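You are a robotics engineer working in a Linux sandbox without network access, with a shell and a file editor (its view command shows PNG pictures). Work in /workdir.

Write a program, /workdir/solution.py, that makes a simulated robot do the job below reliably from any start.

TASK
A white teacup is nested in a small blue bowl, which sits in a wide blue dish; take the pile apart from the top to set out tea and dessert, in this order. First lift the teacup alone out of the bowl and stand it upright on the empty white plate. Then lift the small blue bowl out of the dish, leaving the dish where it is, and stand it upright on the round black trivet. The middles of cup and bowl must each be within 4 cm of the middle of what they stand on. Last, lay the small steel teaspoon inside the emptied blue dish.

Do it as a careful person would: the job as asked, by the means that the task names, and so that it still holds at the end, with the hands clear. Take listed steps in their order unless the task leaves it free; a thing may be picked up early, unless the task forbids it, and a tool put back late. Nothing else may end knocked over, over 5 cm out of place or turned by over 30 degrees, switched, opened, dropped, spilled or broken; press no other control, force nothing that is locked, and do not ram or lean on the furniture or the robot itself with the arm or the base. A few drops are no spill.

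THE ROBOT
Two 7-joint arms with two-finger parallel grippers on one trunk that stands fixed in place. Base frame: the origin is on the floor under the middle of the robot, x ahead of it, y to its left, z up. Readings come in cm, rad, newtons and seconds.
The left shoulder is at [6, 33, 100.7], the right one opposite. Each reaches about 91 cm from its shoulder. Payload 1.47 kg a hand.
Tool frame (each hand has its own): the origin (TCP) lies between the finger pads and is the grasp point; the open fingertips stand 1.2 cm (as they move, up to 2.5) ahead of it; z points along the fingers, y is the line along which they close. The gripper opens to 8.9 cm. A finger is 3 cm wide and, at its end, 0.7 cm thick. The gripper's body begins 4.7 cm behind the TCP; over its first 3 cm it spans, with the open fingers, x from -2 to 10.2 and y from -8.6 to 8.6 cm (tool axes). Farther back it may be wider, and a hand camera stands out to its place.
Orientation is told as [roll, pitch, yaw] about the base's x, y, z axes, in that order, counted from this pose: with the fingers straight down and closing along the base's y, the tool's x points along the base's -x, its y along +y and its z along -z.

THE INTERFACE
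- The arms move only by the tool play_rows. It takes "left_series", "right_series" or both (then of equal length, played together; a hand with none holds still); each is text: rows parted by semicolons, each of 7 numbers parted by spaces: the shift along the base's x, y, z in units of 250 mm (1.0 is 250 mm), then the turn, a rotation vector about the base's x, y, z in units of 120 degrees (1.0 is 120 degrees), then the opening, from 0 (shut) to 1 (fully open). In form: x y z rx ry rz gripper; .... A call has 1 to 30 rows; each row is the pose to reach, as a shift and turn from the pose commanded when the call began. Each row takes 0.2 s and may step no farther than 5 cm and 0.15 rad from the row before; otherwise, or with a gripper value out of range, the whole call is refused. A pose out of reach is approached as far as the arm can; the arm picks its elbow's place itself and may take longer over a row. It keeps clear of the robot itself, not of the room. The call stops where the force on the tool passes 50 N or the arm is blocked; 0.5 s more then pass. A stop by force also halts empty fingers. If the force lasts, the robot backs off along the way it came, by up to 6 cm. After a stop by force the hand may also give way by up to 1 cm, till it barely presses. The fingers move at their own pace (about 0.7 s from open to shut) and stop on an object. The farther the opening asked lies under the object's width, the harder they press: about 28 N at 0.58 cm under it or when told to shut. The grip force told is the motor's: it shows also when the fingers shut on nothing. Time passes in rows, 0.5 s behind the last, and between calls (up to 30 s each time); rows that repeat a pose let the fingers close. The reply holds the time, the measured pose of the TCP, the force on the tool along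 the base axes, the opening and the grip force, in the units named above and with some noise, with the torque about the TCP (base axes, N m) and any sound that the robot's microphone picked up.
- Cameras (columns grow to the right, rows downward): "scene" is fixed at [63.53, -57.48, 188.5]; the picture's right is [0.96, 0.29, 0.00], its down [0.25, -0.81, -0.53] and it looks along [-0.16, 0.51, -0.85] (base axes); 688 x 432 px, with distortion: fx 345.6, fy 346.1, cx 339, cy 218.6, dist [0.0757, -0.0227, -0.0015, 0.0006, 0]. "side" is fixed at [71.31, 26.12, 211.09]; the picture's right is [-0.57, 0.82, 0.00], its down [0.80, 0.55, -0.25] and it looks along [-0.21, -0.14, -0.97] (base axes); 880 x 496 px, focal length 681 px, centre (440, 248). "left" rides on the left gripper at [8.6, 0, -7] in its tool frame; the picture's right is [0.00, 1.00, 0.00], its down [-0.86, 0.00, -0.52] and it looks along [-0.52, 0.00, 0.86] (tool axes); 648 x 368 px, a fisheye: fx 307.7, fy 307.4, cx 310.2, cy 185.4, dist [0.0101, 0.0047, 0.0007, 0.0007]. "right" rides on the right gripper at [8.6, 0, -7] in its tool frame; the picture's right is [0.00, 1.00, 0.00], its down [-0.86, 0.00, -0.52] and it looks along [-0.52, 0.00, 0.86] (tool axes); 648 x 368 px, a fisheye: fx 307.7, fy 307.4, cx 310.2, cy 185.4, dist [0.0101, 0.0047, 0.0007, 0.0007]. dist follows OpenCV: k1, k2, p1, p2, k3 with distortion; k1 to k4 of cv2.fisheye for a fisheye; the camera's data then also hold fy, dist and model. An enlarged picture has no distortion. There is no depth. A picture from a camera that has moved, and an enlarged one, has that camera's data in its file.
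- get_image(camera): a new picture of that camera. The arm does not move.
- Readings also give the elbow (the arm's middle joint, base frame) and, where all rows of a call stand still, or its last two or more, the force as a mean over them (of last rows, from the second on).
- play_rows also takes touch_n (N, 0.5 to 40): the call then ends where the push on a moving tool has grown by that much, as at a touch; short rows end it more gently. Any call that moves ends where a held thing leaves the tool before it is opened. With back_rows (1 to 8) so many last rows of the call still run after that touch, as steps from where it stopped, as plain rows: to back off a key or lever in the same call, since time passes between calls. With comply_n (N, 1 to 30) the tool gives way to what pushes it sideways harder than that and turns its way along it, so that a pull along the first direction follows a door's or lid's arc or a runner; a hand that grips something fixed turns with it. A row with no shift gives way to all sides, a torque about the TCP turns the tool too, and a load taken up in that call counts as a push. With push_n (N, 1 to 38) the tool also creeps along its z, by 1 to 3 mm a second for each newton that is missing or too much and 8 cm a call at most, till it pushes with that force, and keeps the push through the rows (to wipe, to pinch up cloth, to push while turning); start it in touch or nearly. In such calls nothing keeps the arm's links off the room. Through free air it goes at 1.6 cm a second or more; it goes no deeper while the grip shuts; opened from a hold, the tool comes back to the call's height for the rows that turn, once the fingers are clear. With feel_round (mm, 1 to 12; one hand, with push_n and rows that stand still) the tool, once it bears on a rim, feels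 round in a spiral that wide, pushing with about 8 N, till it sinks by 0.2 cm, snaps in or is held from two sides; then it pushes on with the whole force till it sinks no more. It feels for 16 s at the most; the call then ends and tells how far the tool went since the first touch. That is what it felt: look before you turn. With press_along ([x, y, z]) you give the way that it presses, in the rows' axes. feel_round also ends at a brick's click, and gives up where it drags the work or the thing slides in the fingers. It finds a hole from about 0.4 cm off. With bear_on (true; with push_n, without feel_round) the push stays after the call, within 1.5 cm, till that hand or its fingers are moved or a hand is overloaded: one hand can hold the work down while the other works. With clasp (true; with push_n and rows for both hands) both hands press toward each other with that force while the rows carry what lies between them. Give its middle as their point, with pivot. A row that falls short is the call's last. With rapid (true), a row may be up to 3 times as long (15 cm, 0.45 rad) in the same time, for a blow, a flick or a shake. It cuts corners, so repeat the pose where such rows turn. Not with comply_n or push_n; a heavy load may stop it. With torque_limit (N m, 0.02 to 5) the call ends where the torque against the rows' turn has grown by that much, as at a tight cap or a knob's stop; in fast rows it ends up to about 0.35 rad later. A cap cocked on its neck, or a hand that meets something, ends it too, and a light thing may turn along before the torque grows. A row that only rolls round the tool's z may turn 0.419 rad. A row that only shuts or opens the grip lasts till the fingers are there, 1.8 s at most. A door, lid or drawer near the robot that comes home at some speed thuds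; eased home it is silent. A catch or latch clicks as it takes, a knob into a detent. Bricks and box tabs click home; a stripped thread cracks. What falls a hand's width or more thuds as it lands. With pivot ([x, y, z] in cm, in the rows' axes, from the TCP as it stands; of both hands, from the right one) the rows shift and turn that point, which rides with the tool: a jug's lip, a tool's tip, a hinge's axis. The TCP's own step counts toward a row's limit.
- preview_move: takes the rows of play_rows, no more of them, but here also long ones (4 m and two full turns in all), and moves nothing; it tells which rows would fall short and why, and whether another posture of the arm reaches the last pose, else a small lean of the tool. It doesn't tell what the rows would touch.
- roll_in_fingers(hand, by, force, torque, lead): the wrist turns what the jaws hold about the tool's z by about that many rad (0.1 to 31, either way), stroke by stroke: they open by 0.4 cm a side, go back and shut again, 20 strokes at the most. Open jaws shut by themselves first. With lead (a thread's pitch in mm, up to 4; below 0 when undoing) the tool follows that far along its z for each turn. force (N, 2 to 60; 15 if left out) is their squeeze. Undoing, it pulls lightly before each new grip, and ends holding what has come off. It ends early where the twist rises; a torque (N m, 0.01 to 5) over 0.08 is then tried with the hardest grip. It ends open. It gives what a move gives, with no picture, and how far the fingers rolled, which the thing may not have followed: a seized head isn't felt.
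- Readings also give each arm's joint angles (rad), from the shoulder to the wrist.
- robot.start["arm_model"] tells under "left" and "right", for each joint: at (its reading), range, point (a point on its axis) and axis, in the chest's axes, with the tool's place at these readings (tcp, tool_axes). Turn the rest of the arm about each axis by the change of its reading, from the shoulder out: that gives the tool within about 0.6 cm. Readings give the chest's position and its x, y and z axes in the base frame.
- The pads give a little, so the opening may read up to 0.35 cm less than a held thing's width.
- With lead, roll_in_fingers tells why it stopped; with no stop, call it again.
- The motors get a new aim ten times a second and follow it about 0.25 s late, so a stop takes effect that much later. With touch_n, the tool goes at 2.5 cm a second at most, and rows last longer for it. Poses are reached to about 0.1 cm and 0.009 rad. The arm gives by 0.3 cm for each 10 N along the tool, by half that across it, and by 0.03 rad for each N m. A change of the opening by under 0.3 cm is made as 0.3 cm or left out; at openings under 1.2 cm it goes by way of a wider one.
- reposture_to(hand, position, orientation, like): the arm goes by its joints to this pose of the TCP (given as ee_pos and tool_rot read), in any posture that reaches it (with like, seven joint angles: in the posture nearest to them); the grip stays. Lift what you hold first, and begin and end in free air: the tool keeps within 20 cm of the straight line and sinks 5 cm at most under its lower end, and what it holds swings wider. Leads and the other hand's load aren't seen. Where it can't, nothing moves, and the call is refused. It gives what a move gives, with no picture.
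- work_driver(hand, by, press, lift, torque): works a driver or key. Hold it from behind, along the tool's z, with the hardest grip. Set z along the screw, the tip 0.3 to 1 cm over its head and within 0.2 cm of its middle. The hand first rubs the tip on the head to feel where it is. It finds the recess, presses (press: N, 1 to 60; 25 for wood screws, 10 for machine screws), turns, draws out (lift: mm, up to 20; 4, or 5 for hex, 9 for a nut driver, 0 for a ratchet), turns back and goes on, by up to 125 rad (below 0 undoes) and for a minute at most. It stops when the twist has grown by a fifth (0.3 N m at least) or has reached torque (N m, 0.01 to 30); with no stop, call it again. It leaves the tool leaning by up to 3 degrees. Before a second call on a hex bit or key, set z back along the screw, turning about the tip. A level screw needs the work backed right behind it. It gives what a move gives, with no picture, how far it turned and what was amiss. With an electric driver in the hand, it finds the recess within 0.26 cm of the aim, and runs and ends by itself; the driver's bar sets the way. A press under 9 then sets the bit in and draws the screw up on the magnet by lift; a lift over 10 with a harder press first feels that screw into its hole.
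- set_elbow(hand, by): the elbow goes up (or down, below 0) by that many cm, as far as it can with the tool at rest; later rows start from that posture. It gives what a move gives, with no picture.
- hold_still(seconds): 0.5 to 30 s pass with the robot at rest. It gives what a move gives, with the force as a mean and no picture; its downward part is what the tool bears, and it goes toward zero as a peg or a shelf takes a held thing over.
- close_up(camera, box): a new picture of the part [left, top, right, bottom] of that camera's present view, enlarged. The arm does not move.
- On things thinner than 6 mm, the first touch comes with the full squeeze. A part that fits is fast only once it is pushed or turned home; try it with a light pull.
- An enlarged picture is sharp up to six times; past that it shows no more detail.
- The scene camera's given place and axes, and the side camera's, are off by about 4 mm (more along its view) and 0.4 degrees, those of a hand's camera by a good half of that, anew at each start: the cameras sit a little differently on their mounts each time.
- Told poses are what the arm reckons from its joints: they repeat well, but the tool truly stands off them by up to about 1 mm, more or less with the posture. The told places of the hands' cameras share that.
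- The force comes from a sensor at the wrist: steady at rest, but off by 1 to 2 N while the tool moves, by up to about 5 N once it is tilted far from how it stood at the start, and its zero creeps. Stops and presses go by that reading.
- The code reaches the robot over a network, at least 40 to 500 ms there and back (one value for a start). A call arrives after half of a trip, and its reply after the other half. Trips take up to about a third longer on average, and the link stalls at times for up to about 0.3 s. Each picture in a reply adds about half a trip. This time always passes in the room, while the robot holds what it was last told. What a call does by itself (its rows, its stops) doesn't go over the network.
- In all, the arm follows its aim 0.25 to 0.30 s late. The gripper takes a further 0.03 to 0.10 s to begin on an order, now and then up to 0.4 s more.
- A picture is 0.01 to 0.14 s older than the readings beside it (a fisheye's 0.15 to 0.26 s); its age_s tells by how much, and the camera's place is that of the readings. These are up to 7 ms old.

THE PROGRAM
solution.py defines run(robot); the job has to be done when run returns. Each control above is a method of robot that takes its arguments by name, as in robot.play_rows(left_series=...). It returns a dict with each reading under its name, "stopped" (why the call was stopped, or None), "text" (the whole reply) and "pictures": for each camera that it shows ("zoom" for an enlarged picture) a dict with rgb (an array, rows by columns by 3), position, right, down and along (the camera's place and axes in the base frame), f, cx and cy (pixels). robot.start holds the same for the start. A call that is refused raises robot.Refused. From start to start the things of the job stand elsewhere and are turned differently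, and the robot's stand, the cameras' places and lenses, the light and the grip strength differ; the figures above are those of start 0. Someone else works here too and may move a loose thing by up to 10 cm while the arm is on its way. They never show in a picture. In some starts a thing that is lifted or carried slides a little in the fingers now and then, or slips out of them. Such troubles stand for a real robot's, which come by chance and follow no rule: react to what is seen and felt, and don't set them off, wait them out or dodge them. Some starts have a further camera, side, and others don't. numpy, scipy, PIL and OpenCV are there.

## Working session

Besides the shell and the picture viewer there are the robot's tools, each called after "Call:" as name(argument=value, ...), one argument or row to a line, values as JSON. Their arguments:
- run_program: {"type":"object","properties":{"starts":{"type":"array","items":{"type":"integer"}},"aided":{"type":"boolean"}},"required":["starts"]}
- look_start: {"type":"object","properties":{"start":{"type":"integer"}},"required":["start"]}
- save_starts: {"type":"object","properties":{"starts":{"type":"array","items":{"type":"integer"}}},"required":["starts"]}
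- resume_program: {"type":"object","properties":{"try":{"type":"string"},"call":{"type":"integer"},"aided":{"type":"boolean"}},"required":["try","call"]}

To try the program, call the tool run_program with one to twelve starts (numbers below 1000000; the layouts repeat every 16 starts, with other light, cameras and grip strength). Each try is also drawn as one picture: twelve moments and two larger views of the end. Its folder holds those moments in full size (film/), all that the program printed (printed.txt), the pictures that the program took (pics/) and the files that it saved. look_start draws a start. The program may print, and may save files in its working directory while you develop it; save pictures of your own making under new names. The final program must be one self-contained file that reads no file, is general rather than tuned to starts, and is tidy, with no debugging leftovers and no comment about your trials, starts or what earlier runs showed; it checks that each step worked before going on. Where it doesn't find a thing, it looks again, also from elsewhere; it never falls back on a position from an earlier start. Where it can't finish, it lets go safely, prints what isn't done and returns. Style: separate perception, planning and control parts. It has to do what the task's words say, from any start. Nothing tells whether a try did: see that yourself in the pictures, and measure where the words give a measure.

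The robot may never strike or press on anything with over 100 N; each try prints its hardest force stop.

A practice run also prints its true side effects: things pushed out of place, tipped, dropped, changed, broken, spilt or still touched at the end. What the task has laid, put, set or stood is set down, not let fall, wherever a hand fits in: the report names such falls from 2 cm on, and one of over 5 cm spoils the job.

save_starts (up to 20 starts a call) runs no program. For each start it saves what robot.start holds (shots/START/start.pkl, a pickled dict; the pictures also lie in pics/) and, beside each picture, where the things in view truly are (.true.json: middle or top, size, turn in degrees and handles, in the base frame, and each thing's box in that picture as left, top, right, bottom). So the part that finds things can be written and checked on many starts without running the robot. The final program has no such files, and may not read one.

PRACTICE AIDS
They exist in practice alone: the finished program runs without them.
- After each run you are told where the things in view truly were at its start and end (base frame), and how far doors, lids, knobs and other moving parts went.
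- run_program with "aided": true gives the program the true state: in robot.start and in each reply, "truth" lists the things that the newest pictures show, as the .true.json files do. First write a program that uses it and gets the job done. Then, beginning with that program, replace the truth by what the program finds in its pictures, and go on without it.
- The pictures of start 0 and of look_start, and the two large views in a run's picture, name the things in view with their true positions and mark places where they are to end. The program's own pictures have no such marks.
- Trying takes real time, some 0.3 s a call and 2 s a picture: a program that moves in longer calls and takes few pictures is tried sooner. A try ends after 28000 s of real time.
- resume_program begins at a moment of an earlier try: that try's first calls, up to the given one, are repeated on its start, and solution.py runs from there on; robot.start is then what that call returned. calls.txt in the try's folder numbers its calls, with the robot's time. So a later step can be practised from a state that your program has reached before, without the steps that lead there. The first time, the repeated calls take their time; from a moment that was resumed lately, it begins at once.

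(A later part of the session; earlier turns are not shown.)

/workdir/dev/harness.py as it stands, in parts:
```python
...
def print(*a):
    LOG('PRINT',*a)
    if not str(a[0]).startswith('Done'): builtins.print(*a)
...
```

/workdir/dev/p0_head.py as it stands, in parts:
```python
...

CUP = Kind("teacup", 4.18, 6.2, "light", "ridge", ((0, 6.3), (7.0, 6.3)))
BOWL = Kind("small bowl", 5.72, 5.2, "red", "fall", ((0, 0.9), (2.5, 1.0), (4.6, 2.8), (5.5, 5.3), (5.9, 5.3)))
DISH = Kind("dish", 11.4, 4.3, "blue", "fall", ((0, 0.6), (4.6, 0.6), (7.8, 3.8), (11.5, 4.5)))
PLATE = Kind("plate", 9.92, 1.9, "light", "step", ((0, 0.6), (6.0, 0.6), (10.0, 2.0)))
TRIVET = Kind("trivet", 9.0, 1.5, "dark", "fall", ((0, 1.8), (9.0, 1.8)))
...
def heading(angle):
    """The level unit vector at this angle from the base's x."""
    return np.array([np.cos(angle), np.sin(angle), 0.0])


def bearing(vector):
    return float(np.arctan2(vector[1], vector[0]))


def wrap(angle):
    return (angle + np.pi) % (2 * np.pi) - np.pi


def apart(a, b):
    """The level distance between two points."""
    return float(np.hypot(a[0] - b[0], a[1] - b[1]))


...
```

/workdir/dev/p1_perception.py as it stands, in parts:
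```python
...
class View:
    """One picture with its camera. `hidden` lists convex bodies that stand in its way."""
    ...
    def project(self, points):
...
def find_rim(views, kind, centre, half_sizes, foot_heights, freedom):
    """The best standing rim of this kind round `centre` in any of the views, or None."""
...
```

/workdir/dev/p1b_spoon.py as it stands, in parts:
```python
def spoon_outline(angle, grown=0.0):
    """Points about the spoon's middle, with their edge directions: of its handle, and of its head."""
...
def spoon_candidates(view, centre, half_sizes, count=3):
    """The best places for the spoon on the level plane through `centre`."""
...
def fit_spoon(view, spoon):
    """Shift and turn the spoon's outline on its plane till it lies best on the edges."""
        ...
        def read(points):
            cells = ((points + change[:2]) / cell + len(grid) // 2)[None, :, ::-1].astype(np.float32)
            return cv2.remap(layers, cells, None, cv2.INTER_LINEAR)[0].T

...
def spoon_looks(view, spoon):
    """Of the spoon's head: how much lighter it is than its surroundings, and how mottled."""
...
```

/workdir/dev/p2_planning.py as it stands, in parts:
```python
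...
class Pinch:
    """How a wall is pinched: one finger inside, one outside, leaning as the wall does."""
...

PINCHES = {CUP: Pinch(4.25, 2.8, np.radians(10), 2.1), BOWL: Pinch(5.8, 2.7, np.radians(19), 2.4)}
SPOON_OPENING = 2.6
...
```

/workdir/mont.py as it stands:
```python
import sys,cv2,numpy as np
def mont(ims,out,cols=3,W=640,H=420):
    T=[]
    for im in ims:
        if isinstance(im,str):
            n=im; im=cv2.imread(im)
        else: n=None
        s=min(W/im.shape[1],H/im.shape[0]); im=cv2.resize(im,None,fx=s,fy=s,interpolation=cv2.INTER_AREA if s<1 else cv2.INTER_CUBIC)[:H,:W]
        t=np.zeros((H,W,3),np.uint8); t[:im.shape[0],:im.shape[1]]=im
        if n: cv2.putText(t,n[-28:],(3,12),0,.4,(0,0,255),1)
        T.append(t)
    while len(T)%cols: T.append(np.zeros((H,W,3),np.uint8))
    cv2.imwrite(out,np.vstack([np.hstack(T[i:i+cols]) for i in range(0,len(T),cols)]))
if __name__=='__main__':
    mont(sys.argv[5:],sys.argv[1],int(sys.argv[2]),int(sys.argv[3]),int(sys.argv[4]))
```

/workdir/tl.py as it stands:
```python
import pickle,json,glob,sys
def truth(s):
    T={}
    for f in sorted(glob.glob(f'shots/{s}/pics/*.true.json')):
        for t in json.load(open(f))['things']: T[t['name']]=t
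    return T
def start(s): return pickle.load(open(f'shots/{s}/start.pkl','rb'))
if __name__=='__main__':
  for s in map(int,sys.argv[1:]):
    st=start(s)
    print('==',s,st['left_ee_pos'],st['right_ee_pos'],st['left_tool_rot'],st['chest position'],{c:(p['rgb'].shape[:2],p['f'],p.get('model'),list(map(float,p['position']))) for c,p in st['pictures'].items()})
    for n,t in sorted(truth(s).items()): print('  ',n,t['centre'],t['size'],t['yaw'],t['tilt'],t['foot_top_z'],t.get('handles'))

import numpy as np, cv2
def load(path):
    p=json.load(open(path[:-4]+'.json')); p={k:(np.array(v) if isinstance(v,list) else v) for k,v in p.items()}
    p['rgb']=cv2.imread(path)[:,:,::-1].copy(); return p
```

```bash
cd /workdir && cat > dev/ol.py <<'E'
import sys,os,time,glob,pickle; sys.path[:0]=['/workdir','/workdir/dev']
from tl import truth,start,load
from mont import mont
exec(''.join(open('/workdir/dev/'+f).read() for f in['p0_head.py','p1_perception.py','p1b_spoon.py']))
cv2.setNumThreads(1)
np.set_printoptions(precision=2,suppress=True,linewidth=200)
def lv(f):
    p,h,T,tag=pickle.load(open(f,'rb')); p['rgb']=cv2.imdecode(p['rgb'],1); return View(p,h),T,tag
def views(pat,tags=None):
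    for f in sorted(glob.glob(pat+'/view*.pkl')):
        if tags is None or pickle.load(open(f,'rb'))[3] in tags: yield (f,*lv(f))
def bgr(v): return np.ascontiguousarray(v.picture['rgb'][:,:,::-1])
E
cat > dev/t3.py <<'E'
from ol import *
for d in sorted(glob.glob('runs/011*')):
    print(d)
    for f,v,T,tag in views(d,['']):
        if v.picture.get('model')!='fisheye' or v.position[2]>150: continue
        out=[]
        for kind,n,top in((DISH,'serving dish',.2),(CUP,'teacup',.1),(BOWL,'rice bowl',.1)):
            t=T[n]; c=np.array(t['centre']); c[2]=t['foot_top_z'][1]-top
            if kind is CUP: c-=1.3*heading(np.radians(t['yaw']))
            if t['tilt']>1 or np.linalg.norm(c-v.position)>33: continue
            r=find_rim([v],kind,c,(2,2),[c[2]-kind.height],3)
            if r and r.score>.85: out.append('%s %s cam %s'%(kind.name[:4],r.centre-c,v.axes@(r.centre-c)))
        if out: print('  ',f[-7:-4],'yaw %4.0f'%np.degrees(bearing(v.axes[0])),*out)
E
python3 dev/t3.py | head -75
```

```text
runs/011_start16
   003 yaw  146 dish [-0.48 -0.16  0.21] cam [ 0.31 -0.23 -0.39] teac [-0.56 -0.41  0.29] cam [ 0.23 -0.41 -0.58]
   004 yaw  144 dish [-0.47 -0.18  0.2 ] cam [ 0.28 -0.25 -0.39] teac [-0.55 -0.43  0.22] cam [ 0.19 -0.46 -0.54]
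   007 yaw -133 dish [ 0.08 -0.38  0.32] cam [ 0.16 -0.08 -0.47] teac [ 0.1  -0.54  0.14] cam [ 0.3  -0.28 -0.39]
   010 yaw -129 teac [ 0.01 -0.51  0.36] cam [ 0.39 -0.1  -0.48]
   011 yaw   -8 dish [-0.38  0.2   0.32] cam [-0.36  0.01 -0.4 ] smal [-0.39  0.27  0.59] cam [-0.34  0.05 -0.67]
   014 yaw  -60 dish [0.23 0.18 0.33] cam [ 0.06 -0.08 -0.43]
   023 yaw -114 dish [0.35 0.05 0.54] cam [-0.18 -0.09 -0.61]
runs/011_start17
   003 yaw  153 dish [0.16 0.22 0.23] cam [-0.09  0.34 -0.03] teac [0.1  0.03 0.19] cam [-0.11  0.15 -0.1 ]
   004 yaw  153 dish [0.18 0.27 0.26] cam [-0.09  0.41 -0.03] teac [0.12 0.07 0.23] cam [-0.12  0.21 -0.11]
   007 yaw -133 dish [-0.12  0.34  0.31] cam [-0.21  0.42 -0.07] teac [0.01 0.25 0.06] cam [-0.19  0.16  0.06]
   010 yaw -124 teac [-0.14  0.14  0.38] cam [-0.11  0.33 -0.25]
   011 yaw    7 dish [-0.3   0.28  0.49] cam [-0.08 -0.12 -0.63] smal [-0.34  0.23  0.68] cam [-0.05 -0.02 -0.8 ]
   014 yaw -120 dish [ 0.23 -0.33  0.57] cam [-0.02 -0.   -0.7 ] smal [ 0.26 -0.39  0.56] cam [ 0.01 -0.05 -0.73]
   015 yaw -120 dish [ 0.21 -0.31  0.61] cam [-0.04  0.04 -0.71] smal [ 0.26 -0.39  0.61] cam [ 0.   -0.03 -0.77]
   019 yaw -127 smal [ 0.08 -0.27  0.61] cam [ 0.06  0.06 -0.67]
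   025 yaw  -51 dish [0.12 0.12 0.7 ] cam [-0.02 -0.1  -0.72]
runs/011_start18
   003 yaw  142 dish [ 0.29 -0.31  0.14] cam [-0.44 -0.03 -0.08] teac [ 0.11 -0.42  0.15] cam [-0.37 -0.18 -0.21]
   004 yaw  142 dish [ 0.28 -0.34  0.2 ] cam [-0.46 -0.02 -0.14] teac [ 0.14 -0.45  0.16] cam [-0.4  -0.18 -0.21]
   007 yaw -133 dish [0.28 0.01 0.21] cam [-0.23 -0.08 -0.25] teac [ 0.22 -0.09 -0.03] cam [-0.08 -0.21 -0.07]
   010 yaw -128 teac [ 0.26 -0.01  0.25] cam [-0.15 -0.05 -0.32]
   011 yaw    5 dish [ 0.15 -0.1   0.41] cam [ 0.21  0.26 -0.3 ] smal [ 0.08 -0.12  0.86] cam [ 0.22  0.47 -0.7 ]
   014 yaw  -75 dish [-0.13 -0.29  0.43] cam [ 0.09  0.42 -0.31] smal [ 0.14 -0.35  0.48] cam [ 0.19  0.26 -0.51]
   023 yaw -103 dish [-0.08 -0.08  0.38] cam [ 0.1   0.19 -0.34]
runs/011_start19
   003 yaw  151 dish [ 0.17 -0.4   0.14] cam [-0.36 -0.19 -0.2 ] teac [ 0.04 -0.56  0.12] cam [-0.33 -0.37 -0.3 ]
   004 yaw  151 dish [ 0.15 -0.32  0.16] cam [-0.28 -0.09 -0.24] teac [ 0.07 -0.51  0.12] cam [-0.3  -0.29 -0.32]
   007 yaw -133 dish [ 0.37 -0.23  0.25] cam [-0.13 -0.24 -0.42] teac [ 0.3  -0.42  0.02] cam [ 0.1  -0.41 -0.3 ]
   010 yaw -135 teac [ 0.34 -0.38  0.17] cam [ 0.03 -0.34 -0.41]
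   011 yaw  -11 dish [-0.14  0.06  0.2 ] cam [-0.1   0.02 -0.23] smal [-0.21  0.06  0.48] cam [-0.09  0.09 -0.51]
   014 yaw  -90 dish [0.27 0.06 0.12] cam [-0.02 -0.16 -0.25] smal [0.38 0.05 0.06] cam [-0.03 -0.29 -0.26]
   017 yaw   -8 smal [-0.2   0.05  0.26] cam [-0.16  0.1  -0.27]
   023 yaw  -55 dish [-0.08  0.12  0.29] cam [-0.14  0.06 -0.28]
runs/011_start20
   003 yaw  145 dish [-0.32 -0.2   0.32] cam [ 0.14 -0.13 -0.45] teac [-0.38 -0.38  0.31] cam [ 0.09 -0.29 -0.53]
   004 yaw  144 dish [-0.31 -0.21  0.33] cam [ 0.13 -0.13 -0.46] teac [-0.37 -0.39  0.3 ] cam [ 0.07 -0.3  -0.54]
   007 yaw  -47 dish [0.05 0.16 0.43] cam [-0.15  0.09 -0.42] teac [0.22 0.04 0.26] cam [ 0.08 -0.02 -0.34]
   010 yaw  -49 teac [0.09 0.03 0.49] cam [ 0.04  0.17 -0.46]
   011 yaw   -9 dish [0.17 0.07 0.13] cam [ 0.17 -0.05 -0.13] smal [0.16 0.09 0.47] cam [ 0.21  0.06 -0.45]
   014 yaw   30 smal [0.07 0.1  0.37] cam [ 0.22  0.12 -0.3 ]
   023 yaw -112 dish [-0.02 -0.16  0.23] cam [ 0.15  0.05 -0.22]
runs/011_start21
   003 yaw  147 dish [-0.41 -0.28  0.4 ] cam [ 0.1  -0.15 -0.62] teac [-0.46 -0.47  0.41] cam [ 0.04 -0.31 -0.72]
   004 yaw  146 dish [-0.38 -0.24  0.45] cam [ 0.08 -0.08 -0.62] teac [-0.42 -0.42  0.41] cam [ 0.02 -0.26 -0.68]
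   007 yaw -133 dish [ 0.34 -0.55  0.57] cam [ 0.07 -0.23 -0.82] teac [ 0.38 -0.63  0.34] cam [ 0.14 -0.42 -0.69]
   008 yaw -133 dish [ 0.35 -0.55  0.54] cam [ 0.06 -0.25 -0.81] teac [ 0.4  -0.65  0.31] cam [ 0.14 -0.45 -0.67]
   009 yaw -133 dish [ 0.43 -0.5   0.66] cam [ 0.08 -0.22 -0.9 ] teac [ 0.48 -0.59  0.55] cam [ 0.11 -0.36 -0.86]
   012 yaw -148 dish [ 0.22 -0.59  0.58] cam [ 0.02 -0.22 -0.82] teac [ 0.3  -0.65  0.31] cam [ 0.03 -0.44 -0.64]
   015 yaw -170 teac [-0.07 -0.75  0.69] cam [ 0.19 -0.27 -0.96]
   016 yaw  -11 dish [-0.01  0.02  0.43] cam [ 0.05  0.14 -0.4 ] smal [-0.07  0.08  0.85] cam [ 0.03  0.26 -0.82]
   019 yaw  -60 dish [0.6  0.28 0.6 ] cam [ 0.25 -0.28 -0.81]
   029 yaw  -91 dish [-0.06  0.02  0.46] cam [-0.01  0.17 -0.43]
runs/011_start22
   003 yaw  140 dish [ 0.16 -0.14  0.28] cam [-0.27  0.13 -0.19] teac [ 0.05 -0.26  0.28] cam [-0.26 -0.01 -0.29]
   004 yaw  140 dish [ 0.2  -0.16  0.22] cam [-0.25  0.12 -0.19] teac [ 0.12 -0.31  0.23] cam [-0.29 -0.02 -0.28]
   007 yaw -133 dish [0.02 0.19 0.34] cam [-0.21  0.26 -0.2 ] teac [0.03 0.1  0.08] cam [-0.11  0.07 -0.03]
   010 yaw -129 teac [-0.03  0.    0.36] cam [ 0.02  0.2  -0.3 ]
   011 yaw    7 dish [-0.16 -0.09 -0.02] cam [-0.17  0.06  0.02] smal [-0.21 -0.01  0.39] cam [-0.14  0.17 -0.39]
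   014 yaw  -60 dish [-0.21 -0.19  0.16] cam [ 0.    0.32 -0.  ] smal [ 0.05 -0.18  0.16] cam [ 0.12  0.15 -0.16]
   028 yaw -149 dish [-0.21 -0.2   0.13] cam [ 0.28  0.01 -0.15]
   029 yaw -149 dish [-0.2  -0.21  0.15] cam [ 0.28  0.02 -0.17]
runs/011_start23
   003 yaw  144 dish [ 0.05 -0.24  0.47] cam [-0.18  0.1  -0.49] teac [-0.02 -0.41  0.48] cam [-0.22 -0.05 -0.59]
   004 yaw  144 dish [ 0.07 -0.22  0.47] cam [-0.18  0.12 -0.47] teac [-0.01 -0.39  0.48] cam [-0.22 -0.03 -0.58]
   007 yaw  -47 dish [-0.18  0.28  0.65] cam [-0.43  0.25 -0.53] teac [0.1  0.13 0.51] cam [-0.12  0.12 -0.51] smal [-3.2   1.27 -0.69] cam [-2.94  0.65  1.8 ]
   010 yaw  -44 teac [-0.2   0.21  0.7 ] cam [-0.3   0.35 -0.61]
   011 yaw   -9 dish [-0.09 -0.2   0.15] cam [-0.04  0.25 -0.07] smal [-0.12 -0.17  0.46] cam [-0.03  0.35 -0.37]
   014 yaw -120 dish [0.13 0.36 0.52] cam [-0.19  0.38 -0.49] smal [0.29 0.3  0.46] cam [-0.24  0.21 -0.54]
   023 yaw    4 dish [-0.07 -0.23  0.25] cam [-0.08  0.3  -0.15]
runs/011_start24
   003 yaw  145 dish [ 0.19 -0.33  0.17] cam [-0.37 -0.08 -0.17] teac [ 0.08 -0.48  0.15] cam [-0.37 -0.25 -0.26]
   004 yaw  144 dish [ 0.22 -0.22  0.08] cam [-0.32 -0.03 -0.04] teac [ 0.14 -0.4   0.04] cam [-0.35 -0.21 -0.11]
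   007 yaw -133 dish [ 0.1  -0.02  0.22] cam [-0.09  0.03 -0.22] teac [ 0.15 -0.16 -0.01] cam [ 0.01 -0.19 -0.11]Exception ignored on flushing sys.stdout:
BrokenPipeError: [Errno 32] Broken pipe
```

```bash
cd /workdir && cat > dev/t3.py <<'E'
from ol import *
import collections
R=collections.defaultdict(list)
for d in sorted(glob.glob('runs/011*')):
    for f,v,T,tag in views(d):
        for kind,n,top in((DISH,'serving dish',.2),(CUP,'teacup',.1),(BOWL,'rice bowl',.1),(PLATE,'side plate',.1),(TRIVET,'trivet',.3)):
            t=T[n]; c=np.array(t['centre']); c[2]=t['foot_top_z'][0]+kind.height+(0.08 if kind is CUP and t['tilt'] else 0)
            if kind is CUP: c-=1.2*heading(np.radians(t['yaw']))
            D=np.linalg.norm(c-v.position)
            if t['tilt']>1 or 36<D<90: continue
            r=find_rim([v],kind,c,(2,2),[c[2]-kind.height],3)
            if r and r.score>.85 and apart(r.centre,c)<(1.5 if D<50 else 5): R[kind.name].append((v.position[2]-c[2],*(r.centre-c)))
for k,a in R.items():
    a=np.array(a); print(k)
    for lo,hi in((5,14),(14,21),(21,36),(60,200)):
        m=(a[:,0]>lo)&(a[:,0]<=hi)
        if m.any(): print('  ',m.sum(),a[m].mean(0),a[m].std(0))
E
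python3 dev/t3.py
python3 - <<'E'
import sys; sys.path.insert(0,'dev')
from ol import *
for tag in ('far','near','last'):
    ims=[]
    for f,v,T,_ in views('runs/011*',[tag]):
        im=bgr(v); cv2.putText(im,f[14:],(3,14),0,.5,(0,0,255),1); ims.append(im)
    print(tag,len(ims)); mont(ims[:16],'/tmp/%s.png'%tag,4,486,276)
E
```

```text
dish
   24 [12.8   0.11 -0.05  0.34] [1.15 0.22 0.2  0.17]
   17 [15.73  0.1  -0.09  0.39] [1.33 0.17 0.29 0.22]
   48 [24.56 -0.02 -0.07  0.29] [1.74 0.23 0.21 0.18]
   80 [98.52  0.03  0.44 -0.44] [19.16  0.52  0.48  0.79]
teacup
   14 [11.68  0.16 -0.14  0.19] [0.18 0.15 0.3  0.2 ]
   9 [20.4  -0.13 -0.24  0.26] [0.31 0.26 0.17 0.19]
   28 [22.6  -0.03 -0.2   0.33] [0.92 0.24 0.23 0.18]
   89 [101.54   0.15  -0.03   0.91] [17.06  0.74  1.66  2.19]
plate
   12 [27.43  0.08 -0.02  0.3 ] [0.25 0.17 0.29 0.19]
   89 [111.02   0.16  -0.47   0.74] [13.52  0.51  0.61  0.57]
trivet
   1 [16.15  0.28  0.17  0.66] [0. 0. 0. 0.]
   10 [27.99  0.03  0.01  0.06] [3.47 0.25 0.14 0.23]
   101 [106.47   0.14  -0.11   0.18] [16.76  0.5   0.57  0.62]
small bowl
   12 [11.48  0.24 -0.14  0.38] [0.17 0.12 0.22 0.17]
   4 [18.22  0.22 -0.03  0.27] [1.68 0.23 0.16 0.18]
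   22 [24.   -0.02 -0.    0.53] [3.15 0.21 0.2  0.17]
   68 [101.7    0.27  -0.55   2.28] [15.58  0.71  1.14  0.95]
far 14
near 28
last 16
```

View /tmp/near.png

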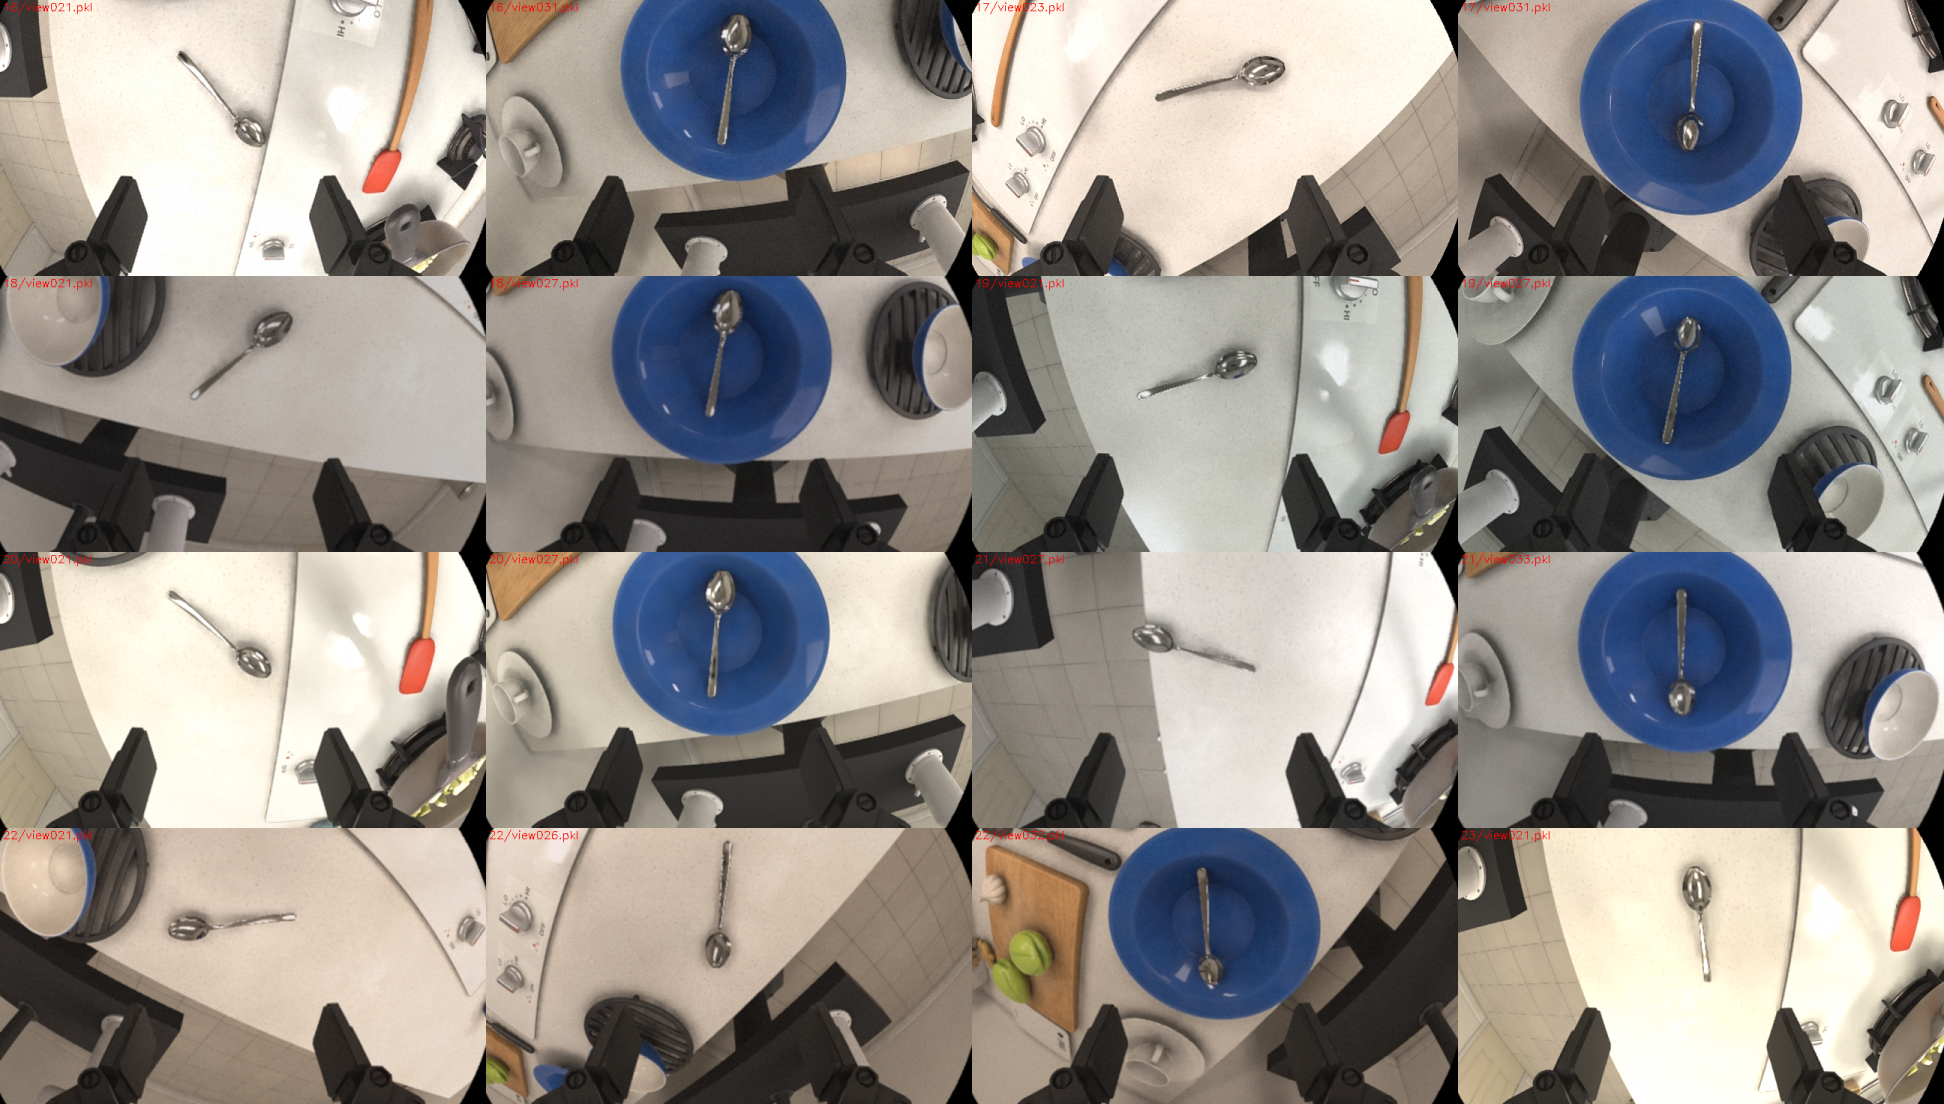

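View /tmp/last.png

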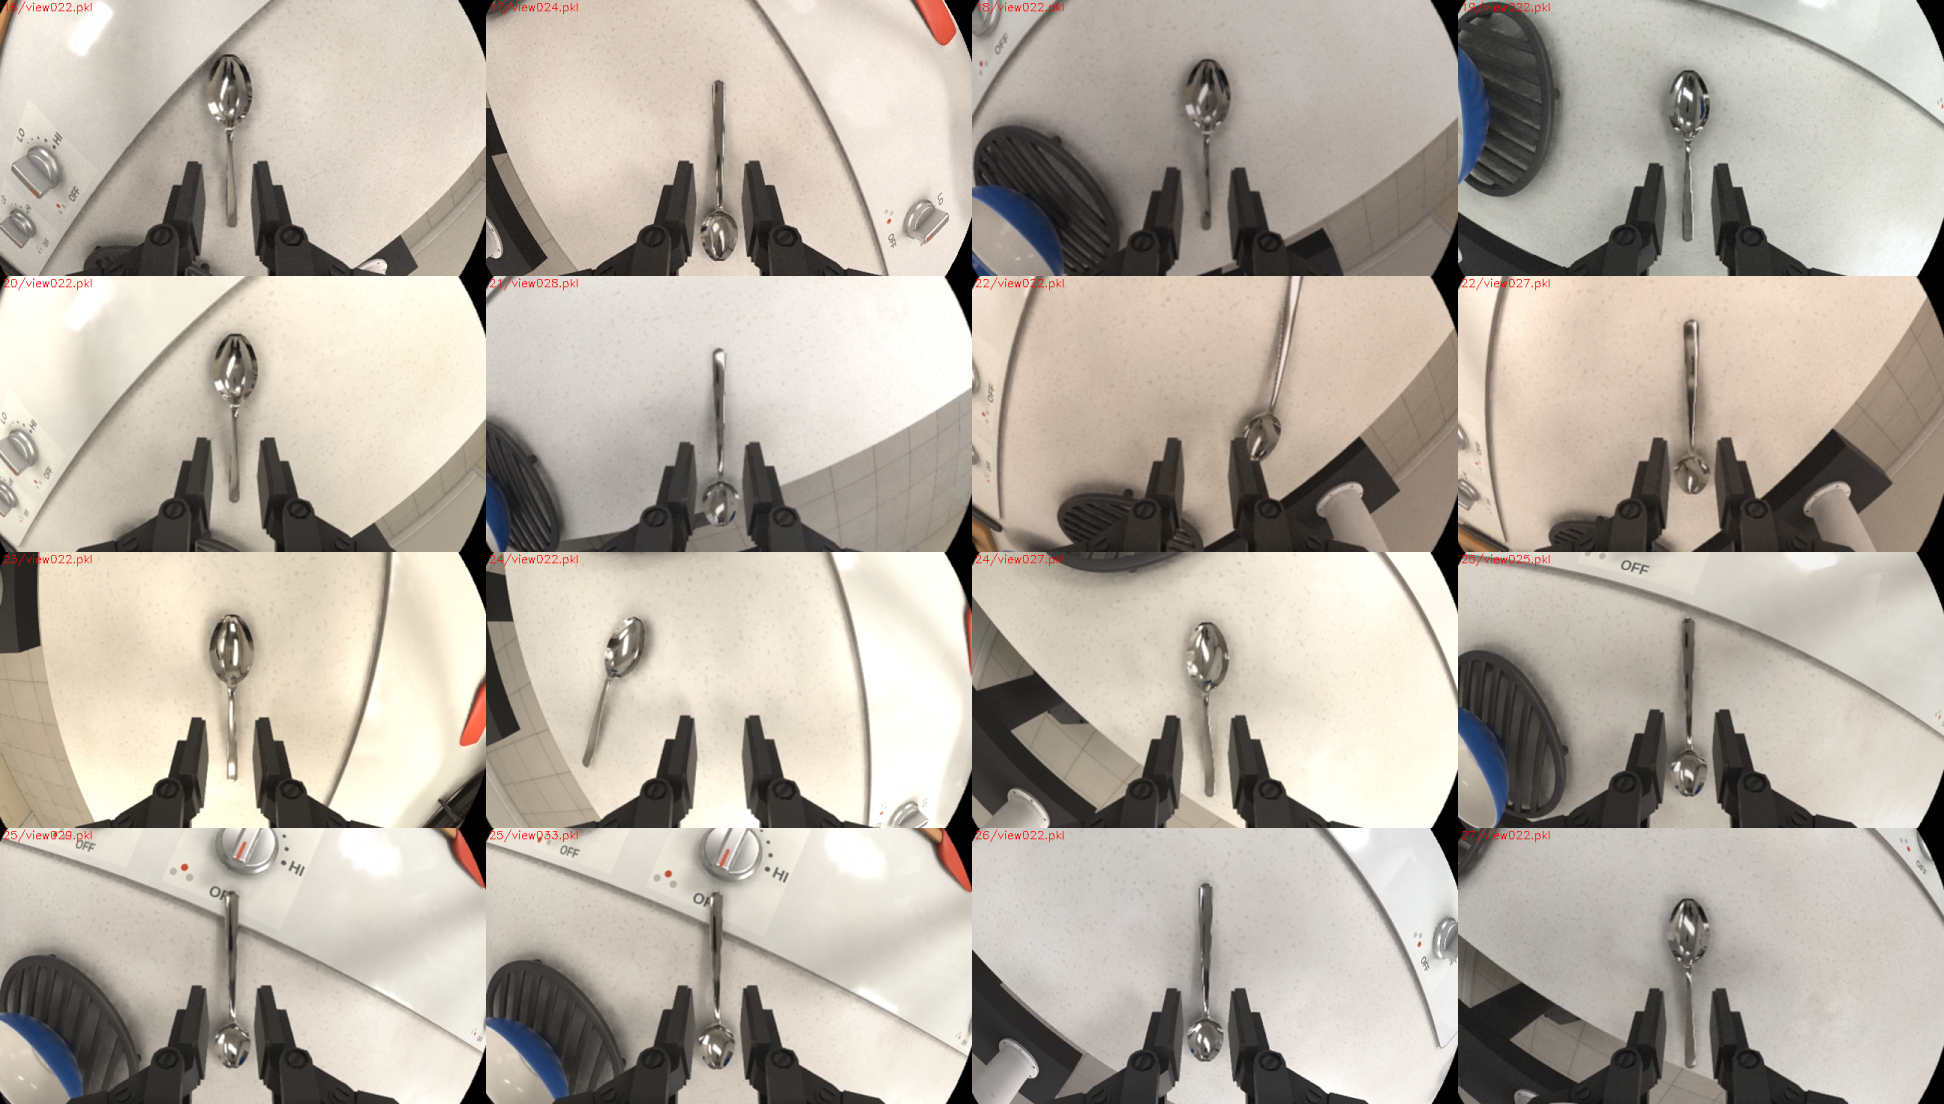

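```bash
cd /workdir && python3 - <<'E'
import re
s=open('dev/p0_head.py').read()
s=s.replace('"teacup", 4.18, 6.2,','"teacup", 4.22, 6.25,').replace('"small bowl", 5.72, 5.2,','"small bowl", 5.82, 5.3,').replace('"dish", 11.4, 4.3,','"dish", 11.45, 4.5,').replace('"plate", 9.92, 1.9,','"plate", 9.97, 2.0,')
open('dev/p0_head.py','w').write(s)
s=open('dev/p2_planning.py').read()
s=s.replace('Pinch(4.25, 2.8, np.radians(10), 2.1)','Pinch(4.0, 2.8, np.radians(10), 2.5)').replace('Pinch(5.8, 2.7, np.radians(19), 2.4)','Pinch(5.7, 2.7, np.radians(19), 2.6)')
open('dev/p2_planning.py','w').write(s)
E
grep -n "Kind(\"\|PINCHES =" dev/p0_head.py dev/p2_planning.py
cat > dev/t4.py <<'E'
from ol import *
for tag in sys.argv[2:]:
  print('==',tag)
  for f,v,T,_ in views(sys.argv[1],[tag]):
    t=T['teaspoon']; c=np.array(t['centre']); t0=time.time()
    half=(26,30) if tag=='far' else (16,16)
    cs=spoon_candidates(v,c,half,5); fs=[fit_spoon(v,k) for k in cs]
    ok=lambda s:apart(s.centre,c)<2 and abs(wrap(s.angle-np.radians(t['yaw'])))<.2
    g=max([(s.score,k.score,*spoon_looks(v,s),(s.centre-c)@heading(s.angle),(s.centre-c)@heading(s.angle+np.pi/2),np.degrees(wrap(s.angle-np.radians(t['yaw'])))) for k,s in zip(cs,fs) if ok(s)],default=(0,))
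    b=max([(s.score,k.score,*spoon_looks(v,s),*(s.centre-T['serving dish']['centre'])[:2]) for k,s in zip(cs,fs) if not ok(s)],default=(0,))
    print(f[14:-4],'z',c[2],np.array(g),'BAD',np.array(b),'%.1fs'%(time.time()-t0))
E
python3 dev/t4.py 'runs/011*' far near last
```

```text
dev/p0_head.py:33:CUP = Kind("teacup", 4.22, 6.25, "light", "ridge", ((0, 6.3), (7.0, 6.3)))
dev/p0_head.py:34:BOWL = Kind("small bowl", 5.82, 5.3, "red", "fall", ((0, 0.9), (2.5, 1.0), (4.6, 2.8), (5.5, 5.3), (5.9, 5.3)))
dev/p0_head.py:35:DISH = Kind("dish", 11.45, 4.5, "blue", "fall", ((0, 0.6), (4.6, 0.6), (7.8, 3.8), (11.5, 4.5)))
dev/p0_head.py:36:PLATE = Kind("plate", 9.97, 2.0, "light", "step", ((0, 0.6), (6.0, 0.6), (10.0, 2.0)))
dev/p0_head.py:37:TRIVET = Kind("trivet", 9.0, 1.5, "dark", "fall", ((0, 1.8), (9.0, 1.8)))
dev/p2_planning.py:143:PINCHES = {CUP: Pinch(4.0, 2.8, np.radians(10), 2.5), BOWL: Pinch(5.7, 2.7, np.radians(19), 2.6)}
== far
16/view020 z 90.7 [ 0.68  0.61 -0.38  0.26 -0.38 -0.2   0.73] BAD [  0.47   0.49  -0.41   0.17  27.54 -35.53] 3.6s
17/view022 z 90.7 [ 0.8   0.77 -0.49  0.26  0.05  0.21 -0.43] BAD [  0.46   0.46  -0.45   0.13  28.72 -35.43] 3.6s
18/view020 z 90.7 [ 0.72  0.63 -0.46  0.22  0.01 -0.07 -0.92] BAD [  0.41   0.46   0.98   0.04 -24.14 -12.75] 3.7s
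19/view020 z 90.7 [ 0.74  0.68 -0.47  0.3   0.02  0.22 -0.59] BAD [  0.4    0.5   -1.06   0.04 -27.99 -46.89] 3.6s
20/view020 z 90.7 [ 0.84  0.75 -0.43  0.24  0.01  0.21 -0.71] BAD [  0.47   0.49  -0.43   0.17  28.4  -36.1 ] 3.4s
21/view026 z 90.7 [ 0.65  0.61 -0.27  0.23  0.06  0.06  2.09] BAD [  0.47   0.54  -1.12   0.08 -29.48 -41.93] 3.4s
22/view020 z 90.7 [ 0.67  0.66 -0.44  0.22  0.08  0.01  1.13] BAD [  0.38   0.39   1.09   0.09 -19.11 -11.55] 3.5s
22/view025 z 90.7 [ 0.74  0.69 -0.52  0.22  0.04 -0.11  1.72] BAD [  0.41   0.46  -0.47   0.13  27.93 -36.06] 3.5s
23/view020 z 90.7 [ 0.71  0.59 -0.4   0.28 -0.22  0.1  -0.75] BAD [  0.49   0.51  -0.43   0.18  28.21 -36.47] 3.4s
24/view020 z 90.7 [ 0.68  0.57 -0.4   0.26 -0.1  -0.2   0.06] BAD [  0.37   0.42   1.04   0.12 -27.79 -39.36] 3.4s
24/view025 z 90.7 [ 0.72  0.69 -0.5   0.22  0.04 -0.08  0.59] BAD [  0.41   0.48   1.08   0.06 -30.03 -30.58] 3.5s
25/view023 z 90.7 [ 0.76  0.71 -0.41  0.27 -0.5   0.09  0.  ] BAD [  0.35   0.36   0.08   0.07  14.07 -12.86] 3.5s
26/view020 z 90.7 [ 0.84  0.83 -0.6   0.27 -0.19  0.14 -0.32] BAD [  0.47   0.4   -0.77   0.21  -0.08 -28.25] 3.5s
27/view020 z 90.7 [ 0.71  0.68 -0.49  0.24  0.28  0.21 -0.09] BAD [  0.39   0.43  -1.15   0.08 -34.36 -53.03] 3.4s
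== near
16/view021 z 90.7 [ 0.66  0.56 -0.37  0.28 -0.23 -0.34  0.72] BAD [  0.34   0.3   -0.38   0.14  28.45 -38.81] 1.4s
16/view031 z 93.1 [0.79 0.78 0.68 0.32 0.18 0.25 0.42] BAD [  0.43   0.43   0.43   0.08 -11.56   3.19] 1.5s
17/view023 z 90.7 [ 0.79  0.78 -0.5   0.3   0.19  0.14 -0.5 ] BAD [  0.29   0.32  -0.01   0.19  12.87 -55.15] 1.4s
17/view031 z 92.8 [ 0.71  0.68  0.38  0.36 -0.51 -0.07 -0.32] BAD [  0.42   0.37   0.1    0.14  12.54 -12.2 ] 1.4s
18/view021 z 90.7 [ 0.8   0.73 -0.41  0.26 -0.04 -0.24 -0.65] BAD [  0.31   0.36  -0.03   0.03 -13.83 -29.99] 1.5s
18/view027 z 93.1 [ 0.79  0.76  0.62  0.25 -0.21 -0.12 -0.6 ] BAD [  0.43   0.41   0.22   0.08 -11.57   4.52] 1.5s
19/view021 z 90.7 [ 0.48  0.52 -0.34  0.34 -0.11  0.38  1.19] BAD [  0.36   0.33   0.     0.19  12.75 -41.75] 1.5s
19/view027 z 92.9 [ 0.7   0.71  0.48  0.31 -0.23  0.19 -0.23] BAD [ 0.35  0.38  0.36  0.12 -6.34 10.47] 1.4s
20/view021 z 90.7 [ 0.76  0.66 -0.35  0.26  0.13  0.1  -0.15] BAD [  0.34   0.34   0.     0.13  13.07 -50.98] 1.5s
20/view027 z 93.1 [ 0.88  0.75  0.65  0.28 -0.01 -0.06 -0.1 ] BAD [  0.45   0.45   0.49   0.03 -11.26   4.49] 1.5s
21/view027 z 90.7 [ 0.65  0.58 -0.12  0.25  0.1   0.02  2.07] BAD [  0.38   0.36  -0.     0.19  13.09 -63.16] 1.5s
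21/view033 z 93.1 [ 0.81  0.76  0.49  0.26  0.27 -0.06 -0.79] BAD [  0.41   0.45   0.59   0.09 -11.54   4.88] 1.5s
22/view021 z 90.7 [ 0.55  0.56 -0.47  0.24  0.15 -0.12  2.77] BAD [  0.35   0.36   0.01   0.18  13.07 -54.19] 1.5s
22/view026 z 90.7 [ 0.77  0.77 -0.52  0.25  0.08  0.01  0.94] BAD [  0.35   0.38   0.03   0.06 -14.   -39.57] 1.5s
22/view032 z 93.1 [ 0.65  0.63  0.34  0.23 -0.29  0.15  0.32] BAD [ 0.38  0.47 -0.65  0.26 18.82 -2.13] 1.5s
23/view021 z 90.7 [ 0.65  0.48 -0.35  0.31 -0.23  0.02  0.68] BAD [  0.39   0.39   0.     0.17  12.75 -52.68] 1.5s
23/view027 z 93.1 [ 0.82  0.79  0.44  0.23 -0.37  0.03  0.26] BAD [ 0.44  0.45  0.6   0.14 18.81 -4.54] 1.5s
24/view021 z 90.7 [ 0.74  0.59 -0.39  0.26  0.01 -0.14  2.26] BAD [  0.37   0.31  -0.03   0.14  13.05 -43.98] 1.5s
24/view026 z 90.7 [ 0.75  0.67 -0.32  0.24  0.18 -0.03  1.85] BAD [  0.38   0.43  -0.03   0.15 -19.91 -35.27] 1.5s
24/view032 z 93.0 [ 0.84  0.73  0.57  0.28  0.14 -0.13  0.86] BAD [  0.41   0.44  -0.5    0.25 -10.4    6.14] 1.5s
25/view024 z 90.7 [ 0.68  0.72 -0.42  0.3  -0.56  0.14 -0.81] BAD [  0.33   0.28   0.03   0.13  13.32 -32.64] 1.5s
25/view028 z 91.0 [ 0.73  0.66 -0.46  0.31 -0.39 -0.06 -0.37] BAD [  0.33   0.38  -0.2    0.17  14.18 -35.97] 1.5s
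25/view032 z 91.0 [ 0.7   0.64 -0.44  0.31 -0.48 -0.09 -0.36] BAD [  0.39   0.33  -0.02   0.12  13.23 -43.94] 1.5s
25/view040 z 93.1 [ 0.83  0.77  0.63  0.29 -0.32 -0.16  0.99] BAD [  0.45   0.42   0.04   0.16  12.53 -11.89] 1.5s
26/view021 z 90.7 [ 0.83  0.78 -0.52  0.31 -0.21  0.1  -0.94] BAD [  0.3    0.32  -0.09   0.05 -13.07 -42.31] 1.5s
26/view027 z 92.9 [0] BAD [  0.44   0.43   0.4    0.3  -10.13   6.61] 1.4s
27/view021 z 90.7 [ 0.71  0.66 -0.32  0.29  0.04  0.19  1.02] BAD [  0.35   0.37   0.02   0.03 -19.5  -38.87] 1.4s
27/view027 z 93.1 [ 0.84  0.78  0.5   0.27 -0.04  0.22 -0.5 ] BAD [  0.37   0.38   0.58   0.06 -11.86   2.84] 1.4s
== last
16/view022 z 90.7 [ 0.48  0.4  -0.42  0.44  0.26  0.24  3.79] BAD [  0.32   0.31  -0.     0.13  13.01 -42.48] 1.4s
17/view024 z 90.7 [ 0.69  0.68  0.35  0.34  0.27 -0.09 -0.08] BAD [  0.36   0.3    0.04   0.05  12.8  -68.7 ] 1.4s
18/view022 z 90.7 [ 0.64  0.6  -0.51  0.39 -0.15 -0.03  0.54] BAD [  0.38   0.37   0.07   0.26  13.38 -34.72] 1.4s
19/view022 z 90.7 [ 0.63  0.57 -0.39  0.41 -0.01  0.2  -1.18] BAD [  0.34   0.33   0.01   0.26  13.16 -48.29] 1.4s
20/view022 z 90.7 [ 0.65  0.56 -0.42  0.43 -0.05 -0.11  0.14] BAD [  0.3    0.31   0.02   0.14  13.27 -54.45] 1.4s
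21/view028 z 90.7 [ 0.63  0.53  0.5   0.27  0.55 -0.1   0.89] BAD [  0.27   0.28  -0.06   0.24  -4.18 -53.28] 1.4s
22/view022 z 90.7 [ 0.48  0.37 -0.43  0.3  -0.4  -0.17  5.23] BAD [  0.38   0.38   1.11   0.08 -24.56 -46.65] 1.4s
22/view027 z 90.7 [0.63 0.52 0.43 0.25 0.22 0.02 1.49] BAD [  0.41   0.33   1.1    0.1  -25.8  -49.49] 1.4s
23/view022 z 90.7 [ 0.71  0.57 -0.4   0.41 -0.26  0.03  0.55] BAD [  0.39   0.37  -0.     0.2   12.71 -50.71] 1.4s
24/view022 z 90.7 [ 0.55  0.53 -0.45  0.24  0.51 -1.2  -0.05] BAD [  0.43   0.44   0.     0.18  13.05 -64.37] 1.4s
24/view027 z 90.7 [ 0.65  0.55 -0.33  0.3   0.03 -0.11  1.11] BAD [  0.35   0.35   0.02   0.27  13.32 -64.02] 1.4s
25/view025 z 90.7 [ 0.71  0.68  0.45  0.34  0.12 -0.02  0.21] BAD [  0.36   0.34  -0.04   0.09  13.24 -46.99] 1.4s
25/view029 z 91.0 [ 0.57  0.57  0.4   0.34 -0.34 -0.05 -0.46] BAD [  0.37   0.36   0.01   0.24  14.12 -35.96] 1.4s
25/view033 z 91.0 [ 0.63  0.56  0.41  0.33 -0.23 -0.06  0.1 ] BAD [  0.35   0.4   -0.06   0.23  14.19 -35.87] 1.4s
26/view022 z 90.7 [ 0.68  0.67  0.3   0.31  0.06  0.11 -1.23] BAD [  0.41   0.46  -1.     0.37 -13.28 -48.07] 1.4s
27/view022 z 90.7 [ 0.64  0.58 -0.36  0.39 -0.04  0.2   0.47] BAD [  0.38   0.42   0.03   0.24  12.92 -72.1 ] 1.4s
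```

```bash
cd /workdir && python3 - <<'E'
import sys; sys.path.insert(0,'dev')
from ol import *
ims=[]
for f in ['26/view027','19/view021','22/view021','16/view022','23/view020','26/view020']:
    v,T,_=lv('runs/011_start%s.pkl'%f); im=bgr(v); t=T['teaspoon']; print(t['centre'],t['yaw'],t['tilt'],t['foot_top_z'])
    for pts,_ in spoon_outline(np.radians(t['yaw'])):
        for u in v.project(np.pad(pts,((0,0),(0,1)))[::4]+t['centre']): cv2.circle(im,tuple(int(round(a)) for a in u),0,(0,255,0),-1)
    ims.append(im)
mont(ims,'/tmp/a.png',3,648,368)
E
tail -22 runs/011_start26/log.txt | cut -c1-180
```

```text
[60.0, 10.8, 92.9] -139.0 15 [90.5, 95.4]
[60.6, -30.2, 90.7] 15.0 0 [90.0, 91.4]
[52.1, -39.3, 90.7] 128.0 0 [90.0, 91.4]
[61.7, -38.1, 90.7] -44.0 0 [90.0, 91.4]
[56.8, -46.8, 90.7] 94.0 0 [90.0, 91.4]
[58.6, -48.9, 90.7] -139.0 0 [90.0, 91.4]
   SEE hand dish dof 2 [59.1, 10.1, 90.2] score 0.82 tilt 0 dist 14 err [0.15, 0.15, 0.17] cpu 0.0
70 r t 98.7 [58.9, 9.9, 95.6] [0.0, 10.0, -139.0] F [0.0, -0.2, -0.3] w 0.64 elb [23.0, -21.0, 121.0] j7 0.014 TOUCH
       TRUE teaspoon [59.0, 9.9, 93.3] yaw -140.0 tilt 3 [92.3, 94.3]
71 r t 100.0 [58.9, 9.9, 95.4] [0.0, 10.0, -139.0] F [-0.6, -0.2, -0.2] w 0.64 elb [23.0, -21.0, 121.0] j7 0.014 TOUCH
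       TRUE teaspoon [59.0, 10.0, 93.1] yaw -140.0 tilt 3 [92.1, 94.2]
72 get_image {'camera': 'right'}
   VIEW 24 
   SEE hand dish dof 2 [59.2, 10.2, 90.2] score 0.62 tilt 0 dist 12 err [0.19, 0.21, 0.17] cpu 0.0
73 r t 102.0 [58.9, 9.9, 95.4] [0.0, 10.0, -139.0] F [-0.4, 0.1, -0.3] w 2.6 elb [23.0, -21.0, 121.0] j7 0.014 
       TRUE teaspoon [59.3, 10.2, 93.1] yaw -140.0 tilt 6 [91.7, 94.5]
74 r t 103.7 [58.4, 9.4, 99.4] [0.0, 10.0, -139.0] F [-0.6, -0.3, -0.6] w 2.6 elb [23.0, -21.0, 122.0] j7 0.009 
       TRUE teaspoon [59.6, 10.4, 93.1] yaw -140.0 tilt 9 [91.2, 94.9]
75 get_image {'camera': 'scene'}
   VIEW 25 room
76 get_image {'camera': 'side'}
   VIEW 26 room
78 r t 106.2 [56.6, 7.6, 108.2] [-0.0, 12.0, -141.0] F [-0.4, 0.3, 0.0] w 8.84 elb [21.0, -23.0, 124.0] j7 0.033 
       TRUE teaspoon [59.9, 10.8, 93.0] yaw -139.0 tilt 14 [90.6, 95.3]
79 get_image {'camera': 'right'}
   VIEW 27 near
PRINT Done: lay the teaspoon in the dish
80 r t 110.2 [34.0, -33.0, 118.1] [0.0, 0.0, -90.0] F [-0.2, 0.0, 0.0] w 8.84 elb [-5.0, -38.0, 128.0] j7 -1.428 
```

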